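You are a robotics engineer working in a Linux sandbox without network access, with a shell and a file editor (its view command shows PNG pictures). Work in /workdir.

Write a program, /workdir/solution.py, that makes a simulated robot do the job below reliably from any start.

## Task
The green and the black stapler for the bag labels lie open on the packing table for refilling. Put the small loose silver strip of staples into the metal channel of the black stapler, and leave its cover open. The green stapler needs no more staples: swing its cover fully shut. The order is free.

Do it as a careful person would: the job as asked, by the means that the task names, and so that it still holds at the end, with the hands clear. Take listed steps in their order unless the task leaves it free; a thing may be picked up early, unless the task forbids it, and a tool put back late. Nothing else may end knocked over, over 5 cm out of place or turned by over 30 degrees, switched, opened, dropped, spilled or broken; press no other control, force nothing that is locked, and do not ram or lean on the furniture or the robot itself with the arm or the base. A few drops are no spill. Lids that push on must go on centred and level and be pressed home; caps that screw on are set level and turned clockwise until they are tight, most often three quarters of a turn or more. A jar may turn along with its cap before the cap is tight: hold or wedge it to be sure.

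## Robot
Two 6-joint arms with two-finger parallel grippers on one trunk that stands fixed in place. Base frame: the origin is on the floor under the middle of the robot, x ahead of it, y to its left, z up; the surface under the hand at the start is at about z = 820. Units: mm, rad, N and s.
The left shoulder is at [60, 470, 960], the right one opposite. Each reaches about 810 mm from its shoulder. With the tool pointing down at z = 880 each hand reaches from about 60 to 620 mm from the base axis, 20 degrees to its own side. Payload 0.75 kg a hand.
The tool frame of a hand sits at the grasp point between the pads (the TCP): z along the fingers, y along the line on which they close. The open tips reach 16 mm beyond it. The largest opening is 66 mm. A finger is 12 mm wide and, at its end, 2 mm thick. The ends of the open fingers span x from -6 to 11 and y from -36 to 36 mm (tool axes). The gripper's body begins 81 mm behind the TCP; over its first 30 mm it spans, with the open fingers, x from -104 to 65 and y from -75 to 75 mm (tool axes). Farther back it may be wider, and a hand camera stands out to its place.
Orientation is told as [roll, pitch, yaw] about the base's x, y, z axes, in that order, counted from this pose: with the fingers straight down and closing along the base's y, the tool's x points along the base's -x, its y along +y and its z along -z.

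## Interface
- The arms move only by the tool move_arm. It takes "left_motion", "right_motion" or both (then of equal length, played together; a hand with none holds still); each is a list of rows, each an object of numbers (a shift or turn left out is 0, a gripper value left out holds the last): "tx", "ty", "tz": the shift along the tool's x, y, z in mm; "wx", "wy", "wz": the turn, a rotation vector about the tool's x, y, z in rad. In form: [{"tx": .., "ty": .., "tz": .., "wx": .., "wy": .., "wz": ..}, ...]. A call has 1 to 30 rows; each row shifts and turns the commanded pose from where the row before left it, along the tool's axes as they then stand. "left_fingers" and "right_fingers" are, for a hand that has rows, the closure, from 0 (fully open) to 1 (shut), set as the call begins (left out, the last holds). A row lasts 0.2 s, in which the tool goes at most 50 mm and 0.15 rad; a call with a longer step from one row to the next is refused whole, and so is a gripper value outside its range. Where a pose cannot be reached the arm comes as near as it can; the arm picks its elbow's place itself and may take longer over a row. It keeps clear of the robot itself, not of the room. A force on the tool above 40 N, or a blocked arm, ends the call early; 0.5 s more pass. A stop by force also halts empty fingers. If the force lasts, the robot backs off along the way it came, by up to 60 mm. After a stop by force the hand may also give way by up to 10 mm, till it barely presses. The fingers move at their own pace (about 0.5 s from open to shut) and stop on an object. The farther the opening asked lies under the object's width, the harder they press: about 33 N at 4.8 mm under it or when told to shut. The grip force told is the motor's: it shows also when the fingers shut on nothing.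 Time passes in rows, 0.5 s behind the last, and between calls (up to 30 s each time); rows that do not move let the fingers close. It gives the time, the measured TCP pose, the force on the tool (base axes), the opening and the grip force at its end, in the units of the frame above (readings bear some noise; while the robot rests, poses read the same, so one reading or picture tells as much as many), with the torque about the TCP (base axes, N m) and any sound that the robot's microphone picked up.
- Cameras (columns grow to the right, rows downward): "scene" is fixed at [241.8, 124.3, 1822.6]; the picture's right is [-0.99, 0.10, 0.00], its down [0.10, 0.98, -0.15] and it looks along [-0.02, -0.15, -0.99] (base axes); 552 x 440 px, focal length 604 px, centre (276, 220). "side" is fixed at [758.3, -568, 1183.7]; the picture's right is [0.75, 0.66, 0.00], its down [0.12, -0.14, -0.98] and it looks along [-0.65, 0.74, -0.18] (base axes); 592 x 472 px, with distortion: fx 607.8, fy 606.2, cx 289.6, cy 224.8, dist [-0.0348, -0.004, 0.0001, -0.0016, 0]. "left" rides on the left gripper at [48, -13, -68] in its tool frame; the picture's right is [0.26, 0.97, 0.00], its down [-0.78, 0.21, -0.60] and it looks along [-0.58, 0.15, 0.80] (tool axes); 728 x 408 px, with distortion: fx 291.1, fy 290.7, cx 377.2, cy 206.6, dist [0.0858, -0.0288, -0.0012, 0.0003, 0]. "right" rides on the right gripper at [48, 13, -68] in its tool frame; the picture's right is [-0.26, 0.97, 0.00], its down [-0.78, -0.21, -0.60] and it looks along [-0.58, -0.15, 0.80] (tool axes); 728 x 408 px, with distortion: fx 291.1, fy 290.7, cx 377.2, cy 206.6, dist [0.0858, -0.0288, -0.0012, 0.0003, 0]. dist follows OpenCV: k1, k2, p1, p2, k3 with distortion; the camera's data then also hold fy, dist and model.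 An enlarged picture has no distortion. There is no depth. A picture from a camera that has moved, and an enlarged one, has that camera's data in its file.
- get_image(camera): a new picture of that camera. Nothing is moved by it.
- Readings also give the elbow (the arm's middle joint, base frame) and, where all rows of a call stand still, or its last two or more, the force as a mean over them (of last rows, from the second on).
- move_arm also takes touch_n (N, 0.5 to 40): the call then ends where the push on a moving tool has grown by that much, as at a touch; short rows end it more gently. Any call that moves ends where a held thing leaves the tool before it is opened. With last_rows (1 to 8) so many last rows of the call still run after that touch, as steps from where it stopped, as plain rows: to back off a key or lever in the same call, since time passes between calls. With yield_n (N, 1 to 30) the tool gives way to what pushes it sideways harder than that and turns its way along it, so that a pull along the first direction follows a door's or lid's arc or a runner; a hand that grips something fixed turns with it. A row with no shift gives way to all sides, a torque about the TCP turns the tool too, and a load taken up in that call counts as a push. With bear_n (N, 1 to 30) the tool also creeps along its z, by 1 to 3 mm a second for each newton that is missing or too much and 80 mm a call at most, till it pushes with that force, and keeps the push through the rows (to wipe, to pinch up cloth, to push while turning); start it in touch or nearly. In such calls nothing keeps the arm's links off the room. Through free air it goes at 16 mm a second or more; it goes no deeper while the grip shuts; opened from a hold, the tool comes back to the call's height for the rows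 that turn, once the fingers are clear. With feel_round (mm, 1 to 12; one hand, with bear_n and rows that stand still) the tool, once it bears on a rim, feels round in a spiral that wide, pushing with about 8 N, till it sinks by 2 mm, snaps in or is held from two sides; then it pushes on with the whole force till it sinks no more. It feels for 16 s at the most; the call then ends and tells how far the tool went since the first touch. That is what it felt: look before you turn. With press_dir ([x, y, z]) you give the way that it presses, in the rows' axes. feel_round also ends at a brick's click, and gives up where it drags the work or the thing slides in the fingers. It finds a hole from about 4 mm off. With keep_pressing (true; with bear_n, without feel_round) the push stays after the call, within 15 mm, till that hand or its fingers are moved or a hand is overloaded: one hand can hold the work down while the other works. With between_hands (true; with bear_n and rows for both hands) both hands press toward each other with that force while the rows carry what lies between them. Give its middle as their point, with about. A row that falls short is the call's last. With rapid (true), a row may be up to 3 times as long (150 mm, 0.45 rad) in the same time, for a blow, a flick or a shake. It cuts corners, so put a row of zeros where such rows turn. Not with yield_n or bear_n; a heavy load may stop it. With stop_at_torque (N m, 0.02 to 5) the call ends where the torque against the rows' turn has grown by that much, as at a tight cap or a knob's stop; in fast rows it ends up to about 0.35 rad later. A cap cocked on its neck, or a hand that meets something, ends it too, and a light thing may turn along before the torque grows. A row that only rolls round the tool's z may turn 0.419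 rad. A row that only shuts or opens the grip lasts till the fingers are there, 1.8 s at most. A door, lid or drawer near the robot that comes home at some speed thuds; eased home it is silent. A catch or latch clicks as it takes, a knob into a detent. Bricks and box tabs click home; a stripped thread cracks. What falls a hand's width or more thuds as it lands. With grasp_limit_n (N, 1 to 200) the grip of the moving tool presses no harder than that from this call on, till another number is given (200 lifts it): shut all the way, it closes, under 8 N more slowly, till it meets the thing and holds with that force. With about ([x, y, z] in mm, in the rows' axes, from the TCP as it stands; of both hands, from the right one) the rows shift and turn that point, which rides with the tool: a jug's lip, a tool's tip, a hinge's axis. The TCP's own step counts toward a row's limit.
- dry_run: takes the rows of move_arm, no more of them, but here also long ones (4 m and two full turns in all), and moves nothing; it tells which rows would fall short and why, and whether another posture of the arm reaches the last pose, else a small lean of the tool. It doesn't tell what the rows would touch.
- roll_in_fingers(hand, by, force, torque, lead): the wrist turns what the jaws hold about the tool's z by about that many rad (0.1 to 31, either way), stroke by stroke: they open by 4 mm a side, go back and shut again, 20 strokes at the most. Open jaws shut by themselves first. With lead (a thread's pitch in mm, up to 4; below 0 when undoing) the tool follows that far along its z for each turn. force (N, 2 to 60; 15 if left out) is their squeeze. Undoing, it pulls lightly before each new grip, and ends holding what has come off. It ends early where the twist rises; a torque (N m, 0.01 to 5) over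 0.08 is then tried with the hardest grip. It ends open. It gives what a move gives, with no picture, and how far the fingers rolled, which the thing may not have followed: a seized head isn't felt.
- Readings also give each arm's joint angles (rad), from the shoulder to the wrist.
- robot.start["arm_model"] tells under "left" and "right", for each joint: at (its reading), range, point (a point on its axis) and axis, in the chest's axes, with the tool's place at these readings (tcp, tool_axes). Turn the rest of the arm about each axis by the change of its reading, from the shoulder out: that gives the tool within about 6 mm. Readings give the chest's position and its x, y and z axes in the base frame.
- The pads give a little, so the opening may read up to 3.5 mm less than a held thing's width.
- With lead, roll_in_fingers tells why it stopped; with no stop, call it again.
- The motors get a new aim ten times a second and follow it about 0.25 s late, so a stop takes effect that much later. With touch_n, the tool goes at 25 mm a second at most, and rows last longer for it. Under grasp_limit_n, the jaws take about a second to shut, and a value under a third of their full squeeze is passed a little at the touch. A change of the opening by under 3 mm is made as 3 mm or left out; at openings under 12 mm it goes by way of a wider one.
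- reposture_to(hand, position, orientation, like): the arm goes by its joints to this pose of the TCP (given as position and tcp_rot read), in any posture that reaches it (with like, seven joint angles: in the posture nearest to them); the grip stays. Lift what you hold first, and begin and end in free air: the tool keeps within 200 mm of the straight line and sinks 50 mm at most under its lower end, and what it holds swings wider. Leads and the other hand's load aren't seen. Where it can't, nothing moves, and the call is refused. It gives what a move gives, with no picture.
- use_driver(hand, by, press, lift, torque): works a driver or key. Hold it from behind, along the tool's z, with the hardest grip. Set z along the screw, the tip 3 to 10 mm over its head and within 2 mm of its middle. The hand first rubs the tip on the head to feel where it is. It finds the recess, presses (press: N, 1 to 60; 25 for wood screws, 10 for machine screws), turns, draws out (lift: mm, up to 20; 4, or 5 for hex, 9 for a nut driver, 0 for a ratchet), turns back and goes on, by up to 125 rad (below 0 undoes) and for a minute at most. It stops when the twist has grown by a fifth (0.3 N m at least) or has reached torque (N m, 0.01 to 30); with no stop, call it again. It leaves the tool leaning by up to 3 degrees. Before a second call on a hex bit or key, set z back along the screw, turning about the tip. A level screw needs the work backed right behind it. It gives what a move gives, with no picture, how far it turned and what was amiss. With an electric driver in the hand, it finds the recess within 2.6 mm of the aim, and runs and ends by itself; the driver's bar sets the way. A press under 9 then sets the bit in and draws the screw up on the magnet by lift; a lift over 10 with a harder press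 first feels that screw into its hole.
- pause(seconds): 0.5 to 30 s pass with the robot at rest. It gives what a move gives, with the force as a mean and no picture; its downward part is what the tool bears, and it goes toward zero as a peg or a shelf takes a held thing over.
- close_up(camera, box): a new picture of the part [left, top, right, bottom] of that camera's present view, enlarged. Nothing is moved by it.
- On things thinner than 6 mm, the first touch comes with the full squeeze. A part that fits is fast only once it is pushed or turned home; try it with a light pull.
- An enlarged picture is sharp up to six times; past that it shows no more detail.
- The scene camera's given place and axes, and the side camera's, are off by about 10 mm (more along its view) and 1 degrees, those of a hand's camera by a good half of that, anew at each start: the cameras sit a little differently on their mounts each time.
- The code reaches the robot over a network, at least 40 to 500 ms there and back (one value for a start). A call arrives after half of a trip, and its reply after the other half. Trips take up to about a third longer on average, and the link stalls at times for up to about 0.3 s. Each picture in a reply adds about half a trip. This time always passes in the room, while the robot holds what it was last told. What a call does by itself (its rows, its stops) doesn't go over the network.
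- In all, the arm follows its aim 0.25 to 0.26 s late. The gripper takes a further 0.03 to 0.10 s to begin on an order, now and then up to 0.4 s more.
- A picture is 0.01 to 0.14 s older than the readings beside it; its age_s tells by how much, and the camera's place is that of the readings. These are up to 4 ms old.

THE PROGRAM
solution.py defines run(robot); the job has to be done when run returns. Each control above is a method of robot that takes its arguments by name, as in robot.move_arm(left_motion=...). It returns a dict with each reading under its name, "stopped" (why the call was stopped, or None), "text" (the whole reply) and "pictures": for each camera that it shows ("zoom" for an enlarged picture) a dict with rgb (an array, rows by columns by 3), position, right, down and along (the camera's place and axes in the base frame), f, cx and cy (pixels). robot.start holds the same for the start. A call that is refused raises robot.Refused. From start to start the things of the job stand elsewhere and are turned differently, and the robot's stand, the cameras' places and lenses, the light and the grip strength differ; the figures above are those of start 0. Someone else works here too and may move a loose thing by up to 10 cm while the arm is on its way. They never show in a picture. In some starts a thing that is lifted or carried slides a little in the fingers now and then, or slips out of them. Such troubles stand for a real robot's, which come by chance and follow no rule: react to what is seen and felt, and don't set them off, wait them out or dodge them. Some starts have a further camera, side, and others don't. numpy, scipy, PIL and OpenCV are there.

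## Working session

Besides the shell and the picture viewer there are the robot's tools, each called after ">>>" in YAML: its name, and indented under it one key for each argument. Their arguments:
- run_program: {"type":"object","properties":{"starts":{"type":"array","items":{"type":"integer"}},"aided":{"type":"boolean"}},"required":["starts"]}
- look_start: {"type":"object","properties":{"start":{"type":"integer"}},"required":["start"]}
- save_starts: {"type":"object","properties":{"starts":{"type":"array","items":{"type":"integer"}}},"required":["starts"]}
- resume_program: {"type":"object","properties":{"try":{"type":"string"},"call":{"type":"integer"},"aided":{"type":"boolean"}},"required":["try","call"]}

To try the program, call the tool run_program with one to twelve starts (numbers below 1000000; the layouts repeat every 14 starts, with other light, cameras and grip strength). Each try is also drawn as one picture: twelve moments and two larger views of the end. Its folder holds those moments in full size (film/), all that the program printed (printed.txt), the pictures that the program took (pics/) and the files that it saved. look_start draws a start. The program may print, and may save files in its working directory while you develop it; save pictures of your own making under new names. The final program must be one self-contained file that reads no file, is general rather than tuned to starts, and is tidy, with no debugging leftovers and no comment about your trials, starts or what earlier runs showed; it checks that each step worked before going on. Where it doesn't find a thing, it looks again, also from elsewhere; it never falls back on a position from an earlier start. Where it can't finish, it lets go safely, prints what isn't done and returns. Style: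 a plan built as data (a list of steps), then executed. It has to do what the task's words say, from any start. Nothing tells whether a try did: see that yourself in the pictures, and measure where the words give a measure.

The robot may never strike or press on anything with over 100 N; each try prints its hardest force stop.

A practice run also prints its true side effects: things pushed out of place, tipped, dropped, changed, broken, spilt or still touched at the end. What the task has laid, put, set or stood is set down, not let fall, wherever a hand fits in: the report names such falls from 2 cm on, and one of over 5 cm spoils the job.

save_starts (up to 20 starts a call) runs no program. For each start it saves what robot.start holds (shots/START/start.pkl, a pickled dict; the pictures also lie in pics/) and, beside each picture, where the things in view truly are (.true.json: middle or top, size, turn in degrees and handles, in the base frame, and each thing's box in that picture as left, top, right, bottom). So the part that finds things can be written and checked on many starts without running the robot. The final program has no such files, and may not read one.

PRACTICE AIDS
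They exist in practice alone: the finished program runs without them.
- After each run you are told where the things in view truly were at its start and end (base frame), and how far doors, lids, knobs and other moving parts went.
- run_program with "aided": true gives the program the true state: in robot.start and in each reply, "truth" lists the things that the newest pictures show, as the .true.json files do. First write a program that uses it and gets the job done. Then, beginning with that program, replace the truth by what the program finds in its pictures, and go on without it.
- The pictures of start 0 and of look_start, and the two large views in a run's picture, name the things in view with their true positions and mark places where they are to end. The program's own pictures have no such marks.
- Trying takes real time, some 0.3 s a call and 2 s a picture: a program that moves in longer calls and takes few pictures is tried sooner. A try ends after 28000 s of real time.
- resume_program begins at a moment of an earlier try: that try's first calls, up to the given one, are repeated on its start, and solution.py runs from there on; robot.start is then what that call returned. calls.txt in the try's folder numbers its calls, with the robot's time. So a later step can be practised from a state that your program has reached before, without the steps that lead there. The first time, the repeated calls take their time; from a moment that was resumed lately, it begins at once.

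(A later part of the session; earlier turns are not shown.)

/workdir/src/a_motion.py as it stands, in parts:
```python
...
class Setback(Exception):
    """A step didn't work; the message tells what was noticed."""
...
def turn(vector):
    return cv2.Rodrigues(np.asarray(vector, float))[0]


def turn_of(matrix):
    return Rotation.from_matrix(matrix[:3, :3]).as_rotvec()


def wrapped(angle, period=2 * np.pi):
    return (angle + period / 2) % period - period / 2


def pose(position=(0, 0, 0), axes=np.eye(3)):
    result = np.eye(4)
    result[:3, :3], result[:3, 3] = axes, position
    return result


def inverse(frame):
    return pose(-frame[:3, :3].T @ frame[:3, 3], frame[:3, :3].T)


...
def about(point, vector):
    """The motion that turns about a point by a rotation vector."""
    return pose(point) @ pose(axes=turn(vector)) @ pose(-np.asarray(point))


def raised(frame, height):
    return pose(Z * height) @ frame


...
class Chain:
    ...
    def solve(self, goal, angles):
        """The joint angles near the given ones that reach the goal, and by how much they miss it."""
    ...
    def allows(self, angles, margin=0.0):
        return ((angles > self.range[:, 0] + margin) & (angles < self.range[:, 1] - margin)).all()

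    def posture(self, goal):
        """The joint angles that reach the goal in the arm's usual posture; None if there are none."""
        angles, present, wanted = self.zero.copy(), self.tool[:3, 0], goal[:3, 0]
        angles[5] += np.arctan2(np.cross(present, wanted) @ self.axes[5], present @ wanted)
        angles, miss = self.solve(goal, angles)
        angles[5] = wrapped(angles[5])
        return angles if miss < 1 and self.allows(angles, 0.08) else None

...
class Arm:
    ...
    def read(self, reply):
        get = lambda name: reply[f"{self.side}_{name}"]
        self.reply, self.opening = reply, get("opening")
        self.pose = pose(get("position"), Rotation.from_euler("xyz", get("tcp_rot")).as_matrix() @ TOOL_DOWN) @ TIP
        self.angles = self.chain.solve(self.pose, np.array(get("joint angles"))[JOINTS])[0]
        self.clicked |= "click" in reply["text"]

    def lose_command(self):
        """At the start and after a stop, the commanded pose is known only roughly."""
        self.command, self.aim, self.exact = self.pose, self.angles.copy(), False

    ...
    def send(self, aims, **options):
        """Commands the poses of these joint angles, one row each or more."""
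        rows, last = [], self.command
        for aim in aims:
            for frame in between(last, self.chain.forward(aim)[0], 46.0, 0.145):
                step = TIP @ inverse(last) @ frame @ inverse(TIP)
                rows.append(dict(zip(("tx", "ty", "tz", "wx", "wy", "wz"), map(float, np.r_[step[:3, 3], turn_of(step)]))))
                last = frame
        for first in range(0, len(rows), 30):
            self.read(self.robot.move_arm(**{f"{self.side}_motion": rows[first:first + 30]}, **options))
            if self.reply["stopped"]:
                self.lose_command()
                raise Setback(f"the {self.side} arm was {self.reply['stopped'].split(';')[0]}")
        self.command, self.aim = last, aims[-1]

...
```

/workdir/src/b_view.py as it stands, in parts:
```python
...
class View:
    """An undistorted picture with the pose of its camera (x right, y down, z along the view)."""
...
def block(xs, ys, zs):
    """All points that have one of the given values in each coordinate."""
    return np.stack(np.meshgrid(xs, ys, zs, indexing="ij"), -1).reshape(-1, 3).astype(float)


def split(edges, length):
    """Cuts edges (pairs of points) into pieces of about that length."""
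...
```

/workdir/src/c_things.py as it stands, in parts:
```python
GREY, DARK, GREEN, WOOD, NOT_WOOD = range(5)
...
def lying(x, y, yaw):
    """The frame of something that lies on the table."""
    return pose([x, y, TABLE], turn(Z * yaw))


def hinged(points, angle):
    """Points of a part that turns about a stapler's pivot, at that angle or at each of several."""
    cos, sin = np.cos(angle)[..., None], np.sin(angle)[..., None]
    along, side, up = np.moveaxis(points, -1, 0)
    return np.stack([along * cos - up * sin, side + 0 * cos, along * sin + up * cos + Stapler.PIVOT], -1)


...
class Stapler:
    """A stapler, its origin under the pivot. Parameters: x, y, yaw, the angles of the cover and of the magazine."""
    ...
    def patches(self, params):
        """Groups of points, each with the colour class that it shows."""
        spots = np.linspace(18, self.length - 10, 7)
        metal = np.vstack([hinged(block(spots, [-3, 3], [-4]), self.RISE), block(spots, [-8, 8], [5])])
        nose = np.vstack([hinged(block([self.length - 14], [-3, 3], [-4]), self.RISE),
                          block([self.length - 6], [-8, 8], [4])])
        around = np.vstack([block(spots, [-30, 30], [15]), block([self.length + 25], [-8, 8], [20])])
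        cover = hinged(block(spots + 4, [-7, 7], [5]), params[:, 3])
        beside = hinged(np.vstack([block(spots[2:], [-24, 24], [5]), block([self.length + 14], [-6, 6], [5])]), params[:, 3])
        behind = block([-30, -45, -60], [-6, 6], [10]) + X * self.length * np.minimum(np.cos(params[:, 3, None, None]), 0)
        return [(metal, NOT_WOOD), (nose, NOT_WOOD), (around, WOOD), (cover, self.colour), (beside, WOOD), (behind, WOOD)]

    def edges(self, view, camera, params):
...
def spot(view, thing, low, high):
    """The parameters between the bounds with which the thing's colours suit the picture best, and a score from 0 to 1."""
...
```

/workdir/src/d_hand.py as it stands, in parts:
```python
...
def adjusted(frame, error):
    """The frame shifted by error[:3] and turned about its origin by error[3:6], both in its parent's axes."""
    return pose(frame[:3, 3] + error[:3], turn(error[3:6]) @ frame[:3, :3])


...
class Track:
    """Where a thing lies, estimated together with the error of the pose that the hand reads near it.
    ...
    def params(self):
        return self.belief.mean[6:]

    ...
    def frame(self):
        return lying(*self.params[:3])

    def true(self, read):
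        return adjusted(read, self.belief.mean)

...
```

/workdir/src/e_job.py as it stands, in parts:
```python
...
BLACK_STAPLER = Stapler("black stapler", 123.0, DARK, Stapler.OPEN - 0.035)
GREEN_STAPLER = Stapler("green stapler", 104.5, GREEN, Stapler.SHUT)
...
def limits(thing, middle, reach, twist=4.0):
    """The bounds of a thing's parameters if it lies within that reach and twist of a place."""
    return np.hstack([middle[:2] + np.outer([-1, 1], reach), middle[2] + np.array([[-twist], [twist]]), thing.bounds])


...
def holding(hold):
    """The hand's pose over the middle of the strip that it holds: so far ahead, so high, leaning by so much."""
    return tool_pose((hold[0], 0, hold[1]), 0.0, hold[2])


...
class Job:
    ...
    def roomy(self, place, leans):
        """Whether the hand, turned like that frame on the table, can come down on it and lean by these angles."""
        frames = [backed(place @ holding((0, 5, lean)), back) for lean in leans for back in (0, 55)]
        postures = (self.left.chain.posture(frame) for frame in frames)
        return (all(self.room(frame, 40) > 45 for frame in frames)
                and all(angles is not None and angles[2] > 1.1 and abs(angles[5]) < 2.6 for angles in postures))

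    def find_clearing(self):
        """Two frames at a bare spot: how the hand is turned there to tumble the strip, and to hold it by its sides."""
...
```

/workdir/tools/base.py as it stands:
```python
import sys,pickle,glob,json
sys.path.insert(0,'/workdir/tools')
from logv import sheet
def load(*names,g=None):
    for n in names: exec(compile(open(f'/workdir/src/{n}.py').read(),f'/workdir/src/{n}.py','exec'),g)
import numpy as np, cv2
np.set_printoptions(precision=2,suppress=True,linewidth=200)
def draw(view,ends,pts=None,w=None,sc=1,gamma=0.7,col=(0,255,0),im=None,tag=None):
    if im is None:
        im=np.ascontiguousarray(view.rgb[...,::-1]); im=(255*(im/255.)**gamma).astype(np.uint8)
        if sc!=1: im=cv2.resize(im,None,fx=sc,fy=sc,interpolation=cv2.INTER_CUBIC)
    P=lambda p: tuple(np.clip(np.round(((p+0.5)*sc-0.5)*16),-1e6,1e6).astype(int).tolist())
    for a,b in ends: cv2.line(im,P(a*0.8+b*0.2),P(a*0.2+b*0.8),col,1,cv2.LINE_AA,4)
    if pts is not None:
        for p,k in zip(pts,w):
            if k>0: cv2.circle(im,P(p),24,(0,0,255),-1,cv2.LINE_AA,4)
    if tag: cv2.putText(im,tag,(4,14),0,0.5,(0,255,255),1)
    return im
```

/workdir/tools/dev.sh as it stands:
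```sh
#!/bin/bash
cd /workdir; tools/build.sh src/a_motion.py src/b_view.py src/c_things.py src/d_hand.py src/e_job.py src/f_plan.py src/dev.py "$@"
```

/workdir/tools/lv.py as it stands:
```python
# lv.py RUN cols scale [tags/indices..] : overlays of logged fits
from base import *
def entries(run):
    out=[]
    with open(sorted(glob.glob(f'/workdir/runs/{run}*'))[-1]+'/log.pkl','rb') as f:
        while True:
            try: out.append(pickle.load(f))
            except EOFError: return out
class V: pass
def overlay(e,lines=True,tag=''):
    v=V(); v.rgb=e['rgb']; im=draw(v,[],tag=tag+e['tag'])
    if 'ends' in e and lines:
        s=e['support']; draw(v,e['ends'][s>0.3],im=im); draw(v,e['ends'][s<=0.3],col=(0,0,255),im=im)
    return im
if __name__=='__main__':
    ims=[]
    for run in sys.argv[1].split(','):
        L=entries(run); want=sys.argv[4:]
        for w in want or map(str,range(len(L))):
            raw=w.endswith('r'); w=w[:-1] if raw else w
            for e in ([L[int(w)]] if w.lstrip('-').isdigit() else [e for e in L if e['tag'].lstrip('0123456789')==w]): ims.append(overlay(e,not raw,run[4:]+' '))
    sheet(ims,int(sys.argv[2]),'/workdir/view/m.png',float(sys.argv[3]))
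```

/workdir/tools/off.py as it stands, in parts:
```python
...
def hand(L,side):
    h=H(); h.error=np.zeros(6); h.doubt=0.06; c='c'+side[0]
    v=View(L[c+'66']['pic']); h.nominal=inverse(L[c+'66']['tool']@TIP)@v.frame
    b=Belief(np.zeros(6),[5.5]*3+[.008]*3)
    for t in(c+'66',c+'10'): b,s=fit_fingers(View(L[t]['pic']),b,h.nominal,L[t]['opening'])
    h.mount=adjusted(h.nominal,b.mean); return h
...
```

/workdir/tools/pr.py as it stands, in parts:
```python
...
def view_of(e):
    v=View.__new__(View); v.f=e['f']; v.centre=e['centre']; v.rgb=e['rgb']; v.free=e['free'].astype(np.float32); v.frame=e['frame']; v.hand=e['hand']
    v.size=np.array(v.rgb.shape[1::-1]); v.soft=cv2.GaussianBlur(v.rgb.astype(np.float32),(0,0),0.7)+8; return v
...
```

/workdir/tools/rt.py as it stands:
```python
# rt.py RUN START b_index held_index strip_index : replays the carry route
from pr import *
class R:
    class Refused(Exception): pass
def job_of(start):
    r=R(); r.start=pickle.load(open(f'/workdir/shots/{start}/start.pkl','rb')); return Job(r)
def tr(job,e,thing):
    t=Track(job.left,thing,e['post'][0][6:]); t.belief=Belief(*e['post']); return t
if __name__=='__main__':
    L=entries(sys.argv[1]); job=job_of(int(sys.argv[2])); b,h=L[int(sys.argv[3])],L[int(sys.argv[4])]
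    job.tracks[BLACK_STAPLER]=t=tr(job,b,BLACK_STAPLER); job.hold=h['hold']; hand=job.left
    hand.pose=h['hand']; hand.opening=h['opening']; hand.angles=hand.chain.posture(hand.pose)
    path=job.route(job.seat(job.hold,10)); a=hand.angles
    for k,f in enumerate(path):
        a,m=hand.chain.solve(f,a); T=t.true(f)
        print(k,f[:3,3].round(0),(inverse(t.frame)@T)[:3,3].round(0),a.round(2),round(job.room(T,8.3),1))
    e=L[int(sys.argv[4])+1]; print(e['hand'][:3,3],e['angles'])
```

```bash
cd /workdir && sed -n '/OFFSET/,$p' runs/036_start0/dev.txt | cut -c1-150 | grep -v "^  spot" | head -75
```

```text
OFFSET 3.2
> let_go 82.8 8.8
> survey 85.0 8.8
> inspect_channel 85.0 8.8
  15b ok 0.93 z2.1 tip=[ 48.2   0.6 123.3] d=[-1.2 -1.3  2.2] e=1.7 [-1.4  4.5  4.4] p=[331.  77.] [-45.6 137.8  14.2]
  end 0.01 at 72.0 from 28
  16b ok 1.00 z1.6 tip=[35.1  1.6 60.4] d=[-0.5  1.5 -0.7] e=1.0 [-1.3  4.4  5.1] p=[331.  77.] [-45.5 137.8  14.3]
  end 0.03 at 33.4 from 28
  17b ok 0.96 z1.6 tip=[69.3 -0.3 49.5] d=[ 1.5  0.1 -1.1] e=-0.2 [-1.3  4.6  5. ] p=[331.  77.] [-45.5 137.7  14.3]
  end 0.03 at 69.2 from 28
> clear_channel 93.3 8.8
  18b ok 0.97 z1.5 tip=[62.4  1.3 38.5] d=[-0.1  0.2 -0.2] e=-0.3 [-1.5  4.5  5. ] p=[331.  77.] [-45.4 137.8  14.3]
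  pinch 13.2 [ 3.6  0.  -0.9] 19pinch
  pinch 0.0 [ 3.  -0.  -1.5] 20pinch
  21b ok 0.97 z1.6 tip=[46.4 -3.9 35.2] d=[ 0.7 -5.   0.3] e=0.0 [-1.6  4.5  4.6] p=[333.  80.] [-45.8 137.8  14.3]
  pinch 13.2 [ 1.5  0.6 -1.2] 22pinch
  pinch 3.9 [ 1.  -0.3 -2.4] 23pinch
  pinch 13.2 [ 2.1 -1.3 -1. ] 24pinch
  pinch 3.9 [ 2.2  1.6 -2.6] 25pinch
  pinch 3.9 [ 2.9 -0.7 -2.1] 26pinch
> set_down 162.6 8.8
  touch 842.6 841.9/7 840.2/8 838.3/8 836.5/7 834.9/8 833.7/7 831.8/8 830.4/8 828.7/7 827.2/8 826.4/10 826.1/15 825.6/17 825.5/4
   27last [0. 7. 0.] 3.9
> find_strip 191.0 8.8
  28b ok 0.75 z1.0 tip=[-212.   121.2  181.9] d=[ 14.3 -13.    1.7] e=1.7 [-1.4  2.7  3.9] p=[334.  81.] [-46.  138.1  14.2]
  29s FAIL 0.59 z1.0 tip=[-39.7  36.3 181.9] d=[0. 0. 0.] e=1.7 [-1.4  2.7  3.9] p=[325. 348.] [60.7]
  30w ok 0.74 z1.0 tip=[ 37.2 -31.3 181.6] d=[-1.6  3.4 -0.3] e=1.4 [-1.   4.2  3.9] p=[319. 349.] [-118.2]
  way_up w [np.float64(0.56), np.float64(1.0)]
  31w ok 1.00 z3.6 tip=[ 1.8 -0.9 56.6] d=[ 0.1  1.7 -2. ] e=-0.4 [-2.5  1.9  3.9] p=[320. 348.] [-299.7]
> tumble_strip 207.4 8.8
  way [-90. -38.   0.]
  32w ok 1.00 z4.2 tip=[ -0.3 -31.1  53.2] d=[0.3 3.2 3.6] e=3.2 [-1.7  0.9  3.4] p=[321. 348.] [-299.7]
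  33w ok 1.00 z5.1 tip=[ -2.  -13.1  24. ] d=[-0.3 -0.8  0.4] e=3.6 [-1.5  0.9  3.2] p=[321. 348.] [-299.9]
  34w ok 1.00 z5.8 tip=[ 0.1 -4.8 12.8] d=[-0.1 -0.5  0.1] e=3.7 [-1.4  0.9  3.4] p=[321. 348.] [-299.8]
  35w ok 1.00 z6.0 tip=[0.6 0.3 6.5] d=[-0.1 -0.2 -0.1] e=3.6 [-1.4  0.9  3.3] p=[321. 348.] [-299.9]
   36held [  0.1   5.9 -37.9] 24.3
SETBACK tumble_strip the left arm can't reach there
> let_go 234.2 8.8
> set_down 236.3 8.8
  touch 832.2 828.7/5 826.8/5 826.3/6 824.3/5 822.8/6 822.3/7 821.8/10 821.7/11 821.7/3
   37last [  0.1   5.9 -37.9] 24.3
> survey 256.2 8.8
> inspect_channel 256.2 8.8
  38b ok 0.95 z2.1 tip=[ 49.8  -1.2 120.1] d=[ 1.3 -1.9  1.6] e=1.6 [-1.9  4.7  4.4] p=[333.  81.] [-44.9 137.8  14.3]
  end 0.01 at 65.6 from 28
  39b ok 1.00 z1.6 tip=[35.7  0.1 59.6] d=[ 0.4 -0.1 -0.9] e=0.7 [-1.5  4.5  5.7] p=[333.  81.] [-45.  137.8  14.3]
  end 0.02 at 36.0 from 28
  40b ok 0.99 z1.6 tip=[67.1  0.3 48.5] d=[ 1.3  0.1 -0.9] e=-0.2 [-1.5  4.5  5.5] p=[333.  81.] [-45.  137.8  14.3]
  end 0.03 at 50.8 from 28
> clear_channel 266.6 8.8
> find_strip 266.6 8.8
  41b ok 0.94 z1.0 tip=[-212.5  135.8  188. ] d=[  8.6 -13.8   3.7] e=3.4 [-1.6  2.2  4.3] p=[334.  81.] [-45.2 138.1  14.3]
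  42s FAIL 0.61 z1.0 tip=[-28.5  34.3 188. ] d=[0. 0. 0.] e=3.4 [-1.6  2.2  4.3] p=[327. 350.] [62.5]
  43w ok 0.74 z1.0 tip=[-26.7  27.9 186. ] d=[ 1.1 -5.1 -2. ] e=1.5 [-1.1  3.7  4.4] p=[321. 352.] [62.8]
  way_up w [np.float64(0.55), np.float64(1.0)]
  44w ok 1.00 z3.6 tip=[-3.2  0.3 55.3] d=[-0.3 -1.4 -2.6] e=-0.2 [-2.5  1.8  4.3] p=[322. 349.] [-118.6]
> tumble_strip 284.1 8.8
  way [ 90. -38.   0.]
  45w ok 1.00 z4.2 tip=[-0.8 30.9 51.5] d=[-0.6 -3.   3.7] e=3.6 [-1.6  0.8  3.7] p=[322. 349.] [-118.6]
  46w ok 1.00 z4.9 tip=[-0.6 14.  22.7] d=[0.7 1.1 0.1] e=3.6 [-1.2  0.8  3.3] p=[322. 349.] [-119.]
  47w ok 1.00 z5.8 tip=[ 0.4  4.7 11.2] d=[-0.   0.2  0.1] e=3.7 [-1.3  0.8  3.4] p=[322. 349.] [-119.1]
  48w ok 1.00 z6.0 tip=[-0.7  0.   5.1] d=[0.2 0.  0. ] e=3.8 [-1.3  0.8  3.1] p=[322. 349.] [-119.4]
   49held [ -0.1   5.4 -37.9] 24.0
SETBACK tumble_strip the left arm can't reach there
> let_go 311.4 8.8
> set_down 313.3 8.8
  touch 833.5 832.2/6 830.8/6 829.7/7 828.1/6 826.7/6 824.3/6 822.7/6 821.5/8 821.4/10 821.3/13 821.3/3
   50last [ -0.1   5.4 -37.9] 24.3
> survey 335.5 8.8
> inspect_channel 335.5 8.8
  51b ok 0.92 z2.1 tip=[ 47.1  -0.2 120.8] d=[-0.8 -1.6  1.8] e=1.6 [-1.4  4.4  5. ] p=[333.  81.] [-45.1 137.7  14.3]
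  end 0.01 at 52.0 from 28
  52b ok 1.00 z1.6 tip=[34.8  0.6 61. ] d=[-0.6  1.4 -0.5] e=1.1 [-1.3  4.4  5.7] p=[333.  81.] [-45.  137.7  14.3]
  end 0.02 at 64.6 from 28
  53b ok 0.96 z1.6 tip=[66.7 -0.6 49. ] d=[ 1.2  0.1 -1.5] e=-0.4 [-1.5  4.5  5.5] p=[333.  81.] [-45.  137.7  14.3]
```

```bash
cd /workdir/tools && sed -n '/^> survey 374/,$p' ../runs/036_start10/dev.txt | cut -c1-150; python3 lv.py 036_start10 2 1.0 71 73 74 75; cat > tb.py <<'EOF'
from rt import *
L=entries('036_start0'); job=job_of(0); hand=job.left
t=tr(job,L[35],SIDEWAYS_STRIP); h=L[36]
source=t.frame@pose(axes=turn(Z*-np.pi/2)); start=t.true(h['hand']); axis=-source[:3,1]*np.ptp(TUMBLE)
a=hand.chain.posture(h['hand']); print(hand.chain.range, a, L[35]['angles'], np.degrees(turn_of(source)))
for s in np.arange(1,17)/16:
    f=t.read(raised(about(start[:3,3],axis*s)@start,9*s)); a,m=hand.chain.solve(f,a); print(a,round(m,2),hand.chain.allows(a))
EOF
python3 tb.py
```

```text
> survey 374.0 6.3
  spot b 0.76 [354.  20.] 
  73b FAIL 0.60 z1.0 tip=[ 15.5   9.  195.4] d=[0. 0. 0.] e=0.6 [ 2.9 -1.4  1.1] p=[354.  20.] [-51.2 137.   14. ]
  spot b 0.76 [354.  20.] 
  74b ok 0.60 z1.0 tip=[ 20.2   9.9 187.7] d=[ 4.6  0.9 -7.6] e=-7.0 [ 3.2 -1.3  1.1] p=[350.  24.] [-53.5 137.3  14. ]
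  75b FAIL 0.33 z2.1 tip=[-43.6 -12.  175.6] d=[0. 0. 0.] e=-3.2 [ 3.1 -1.3  1.1] p=[352.  22.] [-52.4 137.1  14. ]
SETBACK survey the black stapler isn't where it was
> let_go 383.5 6.3
[[-3.05  3.05]
 [-1.82  1.22]
 [ 0.03  3.11]
 [-3.05  3.05]
 [-1.83  2.2 ]
 [-3.05  3.05]] [ 0.49  0.5   1.79 -0.08  1.52 -0.05] [ 0.49  0.51  1.8  -0.07  1.5  -0.04] [  0.     0.   -29.94]
[ 0.49  0.43  1.86 -0.08  1.43 -0.05] 0.0 True
[ 0.48  0.36  1.93 -0.07  1.33 -0.05] 0.0 True
[ 0.48  0.3   2.   -0.07  1.23 -0.06] 0.0 True
[ 0.48  0.24  2.07 -0.06  1.13 -0.06] 0.0 True
[ 0.47  0.17  2.14 -0.06  1.03 -0.07] 0.0 True
[ 0.46  0.11  2.21 -0.05  0.93 -0.08] 0.0 True
[ 0.46  0.06  2.28 -0.04  0.82 -0.09] 0.0 True
[ 0.45  0.    2.35 -0.03  0.71 -0.11] 0.0 True
[ 0.44 -0.05  2.42 -0.01  0.6  -0.14] 0.0 True
[ 0.42 -0.09  2.49  0.02  0.48 -0.18] 0.0 True
[ 0.41 -0.13  2.56  0.09  0.36 -0.25] 0.0 True
[ 0.39 -0.16  2.63  0.23  0.23 -0.41] 0.0 True
[ 0.37 -0.18  2.7   0.74  0.12 -0.93] 0.0 True
[ 0.35 -0.18  2.77  2.09  0.13 -2.3 ] 0.0 True
[ 0.32 -0.16  2.83  2.57  0.27 -2.8 ] 0.0 True
[ 0.29 -0.12  2.88  2.71  0.46 -2.97] 0.0 True
```

View /workdir/view/m.png

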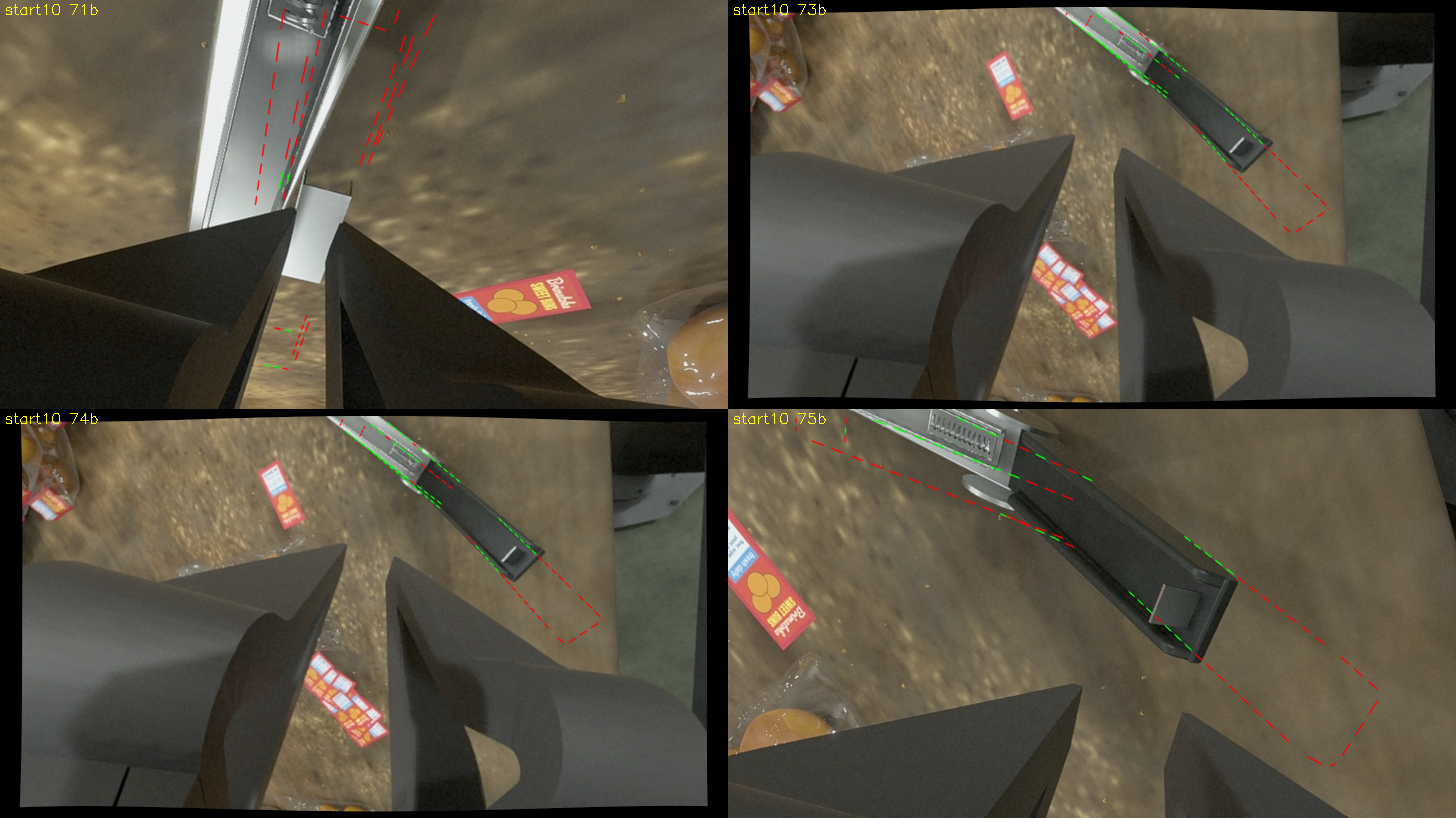

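```bash
cd /workdir && cp -r src old/src_036 && python3 - <<'EOF'
import re
def sub(path, old, new):
    s=open(path).read(); assert s.count(old)==1,(path,old,s.count(old)); open(path,'w').write(s.replace(old,new))
# 1. rows that fall short end the call too
sub('src/a_motion.py','''            if self.reply["stopped"]:
                self.lose_command()
                raise Setback(f"the {self.side} arm was {self.reply['stopped'].split(';')[0]}")
''','''            stopped = self.reply["stopped"] or ("out of reach" in self.reply["text"] and "stopped short of its goal")
            if stopped:
                self.lose_command()
                raise Setback(f"the {self.side} arm was {stopped.split(';')[0]}")
''')
# 4. keep the wrist away from its singular posture while tumbling
sub('src/e_job.py','''                and all(angles is not None and angles[2] > 1.1 and abs(angles[5]) < 2.6 for angles in postures))''',
'''                and all(q is not None and q[2] > 1.1 and q[4] > 0.35 and abs(q[5]) < 2.6 for q in postures))''')
EOF
cd tools && cat > sp.py <<'EOF'
# sp.py: spot for staplers on logged hand pictures and scene shots; old against new patches
from pr import *
import re
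from multiprocessing import Pool
old=Stapler.patches
def new(self,params):
    tip=hinged(block([self.length-16,self.length-8],[-6,6],[5]),params[:,3])
    return old(self,params)+[(tip,NOT_WOOD)]
def one(run):
    out=[]
    try: L=entries(run)
    except Exception: return out
    for k,e in enumerate(L):
        if e['tag'][-1] in 'bg' and 'post' in e and e['f']<300 and 'seen' in e:
            thing=BLACK_STAPLER if e['tag'][-1]=='b' else GREEN_STAPLER
            v=view_of(e); m=e['prior'][0]; 
            if np.linalg.norm((inverse(lying(*m[6:9]))@e['hand'])[:2,3])>110: continue
            v.frame=adjusted(v.hand,m)@e['mount']; res=[]
            for p in (old,new):
                Stapler.patches=p; q,s=spot(v,thing,*limits(thing,m[6:],140)); res.append((q,s))
            d=(inverse(lying(*res[0][0][:3]))@lying(*res[1][0][:3]))[:2,3]
            out.append(f"{run} {e['tag']} ok={e['ok']} old {res[0][1]:.2f} new {res[1][1]:.2f} shift {d.round(0)} cover {np.degrees(res[0][0][3]):.0f} {np.degrees(res[1][0][3]):.0f}")
    return out
if __name__=='__main__':
    runs=[d.split('/')[-1] for d in sorted(glob.glob('/workdir/runs/03[46]*'))]
    with Pool(2) as P:
        for o in P.imap(one,runs): print('\n'.join(o))
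EOF
time python3 sp.py | awk 'NF' | cut -c1-100
```

```text
034_start67 0g ok=True old 1.00 new 1.00 shift [1. 0.] cover 130 132
034_start67 7g ok=True old 1.00 new 1.00 shift [-0. -0.] cover 118 118
034_start67 16g ok=False old 0.88 new 0.89 shift [ 0. -1.] cover 39 39
034_start67 17g ok=False old 0.93 new 0.91 shift [109.  -2.] cover 19 37
034_start67 18g ok=True old 0.86 new 0.88 shift [1. 0.] cover 39 40
034_start67 25g ok=True old 1.00 new 1.00 shift [ 0. -0.] cover 23 18
034_start67 27b ok=True old 0.92 new 0.93 shift [1. 1.] cover 137 137
034_start68 0g ok=True old 1.00 new 1.00 shift [ 2. -0.] cover 134 134
034_start68 10g ok=True old 0.88 new 0.89 shift [-0.  0.] cover 77 77
034_start68 18g ok=True old 1.00 new 1.00 shift [1. 0.] cover 18 19
034_start68 20b ok=True old 0.96 new 0.97 shift [ 0. -0.] cover 139 139
034_start69 0g ok=True old 0.93 new 0.94 shift [0. 0.] cover 133 133
034_start69 10g ok=True old 0.89 new 0.91 shift [-1.  0.] cover 79 78
034_start69 18g ok=True old 1.00 new 1.00 shift [1. 0.] cover 18 18
034_start69 20b ok=True old 0.91 new 0.90 shift [ 2. -0.] cover 139 139
034_start70 0g ok=True old 1.00 new 1.00 shift [-0. -0.] cover 139 139
034_start70 10g ok=True old 0.93 new 0.93 shift [-0. -0.] cover 77 77
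034_start70 18g ok=True old 1.00 new 1.00 shift [-0.  0.] cover 22 29
034_start70 20b ok=True old 0.95 new 0.95 shift [-1.  0.] cover 139 139
034_start71 0g ok=True old 1.00 new 1.00 shift [9. 1.] cover 124 131
034_start71 10g ok=True old 0.88 new 0.86 shift [ 2. -6.] cover 78 78
034_start71 18g ok=True old 1.00 new 1.00 shift [ 0. -0.] cover 18 18
034_start71 20b ok=True old 1.00 new 1.00 shift [-0.  0.] cover 137 137
034_start72 0g ok=True old 1.00 new 1.00 shift [7. 0.] cover 128 133
034_start72 10g ok=True old 0.93 new 0.94 shift [-0. -0.] cover 80 80
034_start72 19g ok=True old 1.00 new 1.00 shift [-2.  0.] cover 18 18
034_start72 21b ok=True old 0.90 new 0.90 shift [-1.  0.] cover 137 137
034_start73 0g ok=True old 1.00 new 1.00 shift [ 6. -3.] cover 139 133
034_start73 10g ok=True old 0.93 new 0.94 shift [ 1. -1.] cover 80 80
034_start73 19g ok=True old 1.00 new 1.00 shift [ 0. -0.] cover 18 18
034_start73 21b ok=True old 0.99 new 0.99 shift [0. 0.] cover 137 137
034_start74 0g ok=True old 1.00 new 1.00 shift [ 1. -0.] cover 138 136
034_start74 10g ok=True old 0.93 new 0.94 shift [-0. -0.] cover 78 78
034_start74 12g ok=True old 0.88 new 0.89 shift [ 1. -1.] cover 82 83
034_start74 21g ok=True old 1.00 new 1.00 shift [ 0. -0.] cover 19 18
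034_start74 23b ok=True old 0.93 new 0.94 shift [-1.  0.] cover 137 137
034_start75 0g ok=True old 1.00 new 1.00 shift [-1. -0.] cover 137 135
034_start75 10g ok=True old 0.89 new 0.89 shift [-1. -0.] cover 78 78
034_start75 18g ok=True old 1.00 new 1.00 shift [ 1. -0.] cover 26 25
034_start75 20b ok=True old 0.83 new 0.84 shift [13. -2.] cover 137 137
034_start76 0g ok=True old 1.00 new 1.00 shift [-0. -1.] cover 137 133
034_start76 10g ok=True old 0.94 new 0.95 shift [ 1. -1.] cover 75 75
034_start76 18g ok=True old 1.00 new 1.00 shift [-2. -0.] cover 18 19
034_start76 20b ok=True old 1.00 new 1.00 shift [-0. -0.] cover 139 139
034_start77 0g ok=True old 1.00 new 1.00 shift [ 3. -0.] cover 132 134
034_start77 8g ok=True old 0.98 new 0.98 shift [-0. -0.] cover 107 107
034_start77 17g ok=True old 1.00 new 1.00 shift [-0.  0.] cover 18 18
034_start77 21g ok=True old 1.00 new 1.00 shift [-1.  0.] cover 18 21
034_start77 23b ok=True old 1.00 new 1.00 shift [-0. -0.] cover 139 139
034_start78 0g ok=True old 1.00 new 1.00 shift [ 0. -1.] cover 139 138
034_start78 10g ok=True old 0.89 new 0.90 shift [-1.  1.] cover 81 80
034_start78 19g ok=True old 0.98 new 0.98 shift [-1. -0.] cover 18 18
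034_start78 21b ok=True old 0.81 new 0.75 shift [0. 0.] cover 137 138
036_start0 0b ok=True old 1.00 new 1.00 shift [ 0. -0.] cover 139 138
036_start1 0b ok=True old 0.94 new 0.95 shift [3. 0.] cover 137 139
036_start1 23b ok=True old 0.42 new 0.42 shift [-0. 60.] cover 139 137
036_start1 32b ok=True old 0.46 new 0.41 shift [33. 53.] cover 139 137
036_start1 43b ok=False old 0.53 new 0.50 shift [120.  48.] cover 137 137
036_start1 73b ok=False old 0.76 new 0.60 shift [39. -2.] cover 137 137
036_start1 74b ok=True old 0.76 new 0.60 shift [40. -2.] cover 137 137
036_start10 0b ok=True old 0.94 new 0.95 shift [ 2. -0.] cover 139 139
036_start10 23b ok=True old 0.42 new 0.42 shift [-0. 60.] cover 139 137
036_start10 32b ok=True old 0.46 new 0.41 shift [32. 53.] cover 139 137
036_start10 43b ok=False old 0.53 new 0.50 shift [121.  47.] cover 137 137
036_start10 73b ok=False old 0.76 new 0.60 shift [40. -2.] cover 137 137
036_start10 74b ok=True old 0.76 new 0.60 shift [40. -2.] cover 137 137
036_start2 0b ok=True old 0.98 new 0.99 shift [-2. -0.] cover 137 137
036_start3 0b ok=True old 0.95 new 0.95 shift [16. -2.] cover 139 139
036_start3 6b ok=True old 0.46 new 0.46 shift [-29.  40.] cover 137 138
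036_start9 0b ok=True old 0.85 new 0.87 shift [ 2. -1.] cover 139 139
036_start9 25b ok=True old 0.87 new 0.88 shift [15. -3.] cover 139 139
real	0m29.631s
user	0m53.236s
sys	0m4.214s
```

```bash
cd /workdir && python3 - <<'EOF'
def sub(path, old, new):
    s=open(path).read(); assert s.count(old)==1,(path,old,s.count(old)); open(path,'w').write(s.replace(old,new))
sub('src/c_things.py','''        beside = hinged(np''','''        tip = hinged(block([self.length - 16, self.length - 8], [-6, 6], [5]), params[:, 3])
        beside = hinged(np''')
sub('src/c_things.py','''        return [(metal, NOT_WOOD), (nose, NOT_WOOD), (around, WOOD), (cover, self.colour), (beside, WOOD), (behind, WOOD)]
''','''        return [(cover, self.colour), *product((metal, nose, tip), [NOT_WOOD]), *product((around, beside, behind), [WOOD])]
''')
EOF
cd tools && ls ../runs/036_start9/pics | head -3; cat > sc.py <<'EOF'
# sc.py: spot in the first overview picture of each dev run; clearing and tumble check per layout
from rt import *
from multiprocessing import Pool
PIV={0:(330,80),2:(330,80),4:(330,80),5:(330,80),6:(330,80),13:(330,80),9:(330,30),1:(330,-20),3:(380,30),11:(380,30),12:(380,30),7:(380,-20),8:(380,-20),10:(380,-20)}
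def scene_of(d):
    f=sorted(glob.glob(d+'/pics/*scene.png'))
    f=[x for x in f if not x.split('/')[-1].startswith('000')][0]
    p=json.load(open(f[:-4]+'.json')); p['rgb']=cv2.imread(f)[...,::-1].copy(); return View(p)
def one(d):
    n=int(d.split('start')[-1]); v=scene_of(d); piv=np.array(PIV[n%14]); s=f'{n} L{n%14}'
    for thing,p in ((BLACK_STAPLER,piv),(GREEN_STAPLER,piv-[0,230])):
        q,sc=spot(v,thing,*limits(thing,*WORK_AREA)); s+=f' {sc:.2f} {(q[:2]-p).round()} {np.degrees(wrapped(q[2])):.0f}'
    job=job_of(n%14); job.scene=v; t=job.tracks[BLACK_STAPLER]=Track(job.left,BLACK_STAPLER,np.r_[piv,-np.pi/4,Stapler.OPEN,Stapler.RISE])
    place,cross=job.find_clearing(); rng=np.random.default_rng(0); bad=0; ch=job.left.chain; low=9
    for _ in range(60):
        src=place@pose([*rng.uniform(-21,21,2),0],turn(Z*rng.uniform(-.2,.2))); err=np.r_[0,0,0,rng.normal(0,0.045,3)]
        start=src@holding((0,5,TUMBLE[0])); axis=-src[:3,1]*np.ptp(TUMBLE); a=ch.posture(adjusted(start,err))
        if a is None: bad+=1; continue
        for sh in np.arange(1,17)/16:
            g,m=ch.solve(adjusted(raised(about(start[:3,3],axis*sh)@start,9*sh),err),a)
            if not(m<1 and ch.allows(g) and np.abs(g-a).max()<0.6): bad+=1; break
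            a=g; low=min(low,a[4])
    return s+f' clearing {place[:2,3]} {np.degrees(turn_of(place)[2]):.0f} bad {bad}/60 q5 {low:.2f}'
if __name__=='__main__':
    with Pool(2) as P:
        for o in P.imap(one,sorted(glob.glob('/workdir/runs/03[246]_*'))): print(o)
EOF
time python3 sc.py
```

```text
000_left.json
000_left.png
000_right.json
60 L4 1.00 [ -7. -21.] -46 1.00 [-11. -17.] -45 clearing [340. 370.] 30 bad 0/60 q5 0.45
61 L5 1.00 [-15. -18.] -45 1.00 [-15. -13.] -44 clearing [280. 310.] 30 bad 0/60 q5 0.60
62 L6 1.00 [20.  2.] -45 1.00 [23. -0.] -44 clearing [280. 310.] 30 bad 0/60 q5 0.60
63 L7 0.99 [-15.  21.] -44 1.00 [-18.  26.] -44 clearing [280. 220.] 0 bad 0/60 q5 0.43
64 L8 0.94 [-4. 20.] -45 1.00 [-13.  29.] -45 clearing [280. 310.] 30 bad 0/60 q5 0.60
65 L9 0.99 [-1. 12.] -44 1.00 [3. 9.] -43 clearing [310. 340.] 30 bad 0/60 q5 0.53
66 L10 1.00 [2. 8.] -46 1.00 [-5. 15.] -45 clearing [310. 220.] 0 bad 0/60 q5 0.39
67 L11 1.00 [-6. -7.] -46 1.00 [-9. -8.] -45 clearing [310. 340.] 30 bad 0/60 q5 0.53
68 L12 1.00 [5. 5.] -45 1.00 [-2. 13.] -45 clearing [310. 280.] 0 bad 0/60 q5 0.29
69 L13 0.94 [-14. -19.] -44 1.00 [-13. -14.] -43 clearing [340. 370.] 30 bad 0/60 q5 0.45
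70 L0 1.00 [ 6. -6.] -45 1.00 [ 6. -1.] -44 clearing [280. 310.] 30 bad 0/60 q5 0.60
71 L1 1.00 [-16.  -3.] -45 1.00 [-18.  -1.] -45 clearing [310. 340.] -90 bad 0/60 q5 0.54
72 L2 1.00 [-9.  7.] -46 1.00 [-11.   5.] -44 clearing [280. 310.] 30 bad 0/60 q5 0.60
73 L3 1.00 [7. 8.] -44 1.00 [ 5. 16.] -44 clearing [310. 280.] 0 bad 0/60 q5 0.29
74 L4 1.00 [-3. 10.] -46 1.00 [-8. 12.] -45 clearing [280. 310.] 30 bad 0/60 q5 0.60
75 L5 1.00 [10.  7.] -45 1.00 [ 4. 13.] -45 clearing [280. 310.] 30 bad 0/60 q5 0.60
76 L6 0.86 [ 17. -24.] -44 1.00 [ 16. -21.] -43 clearing [280. 310.] 30 bad 0/60 q5 0.60
77 L7 0.99 [25.  9.] -46 1.00 [22. 18.] -45 clearing [340. 220.] 0 bad 0/60 q5 0.37
78 L8 0.88 [-20.   2.] -46 1.00 [-26.   8.] -45 clearing [280. 310.] 30 bad 0/60 q5 0.60
0 L0 1.00 [-7. 11.] -45 1.00 [-18.  21.] -45 clearing [280. 310.] 30 bad 0/60 q5 0.60
1 L1 1.00 [-13. -14.] -45 1.00 [-11. -15.] -45 clearing [280. 310.] 30 bad 0/60 q5 0.60
10 L10 0.99 [ 1. 17.] -45 1.00 [ 0. 18.] -44 clearing [280. 310.] 30 bad 0/60 q5 0.60
2 L2 1.00 [-1. -5.] -46 1.00 [-5. -2.] -46 clearing [340. 370.] 30 bad 0/60 q5 0.45
3 L3 1.00 [40.  0.] -43 1.00 [40. -4.] -43 clearing [310. 280.] 0 bad 0/60 q5 0.29
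9 L9 1.00 [-17.  -2.] -46 1.00 [-24.   2.] -46 clearing [310. 340.] 30 bad 0/60 q5 0.53
real	0m31.542s
user	0m57.882s
sys	0m1.902s
```

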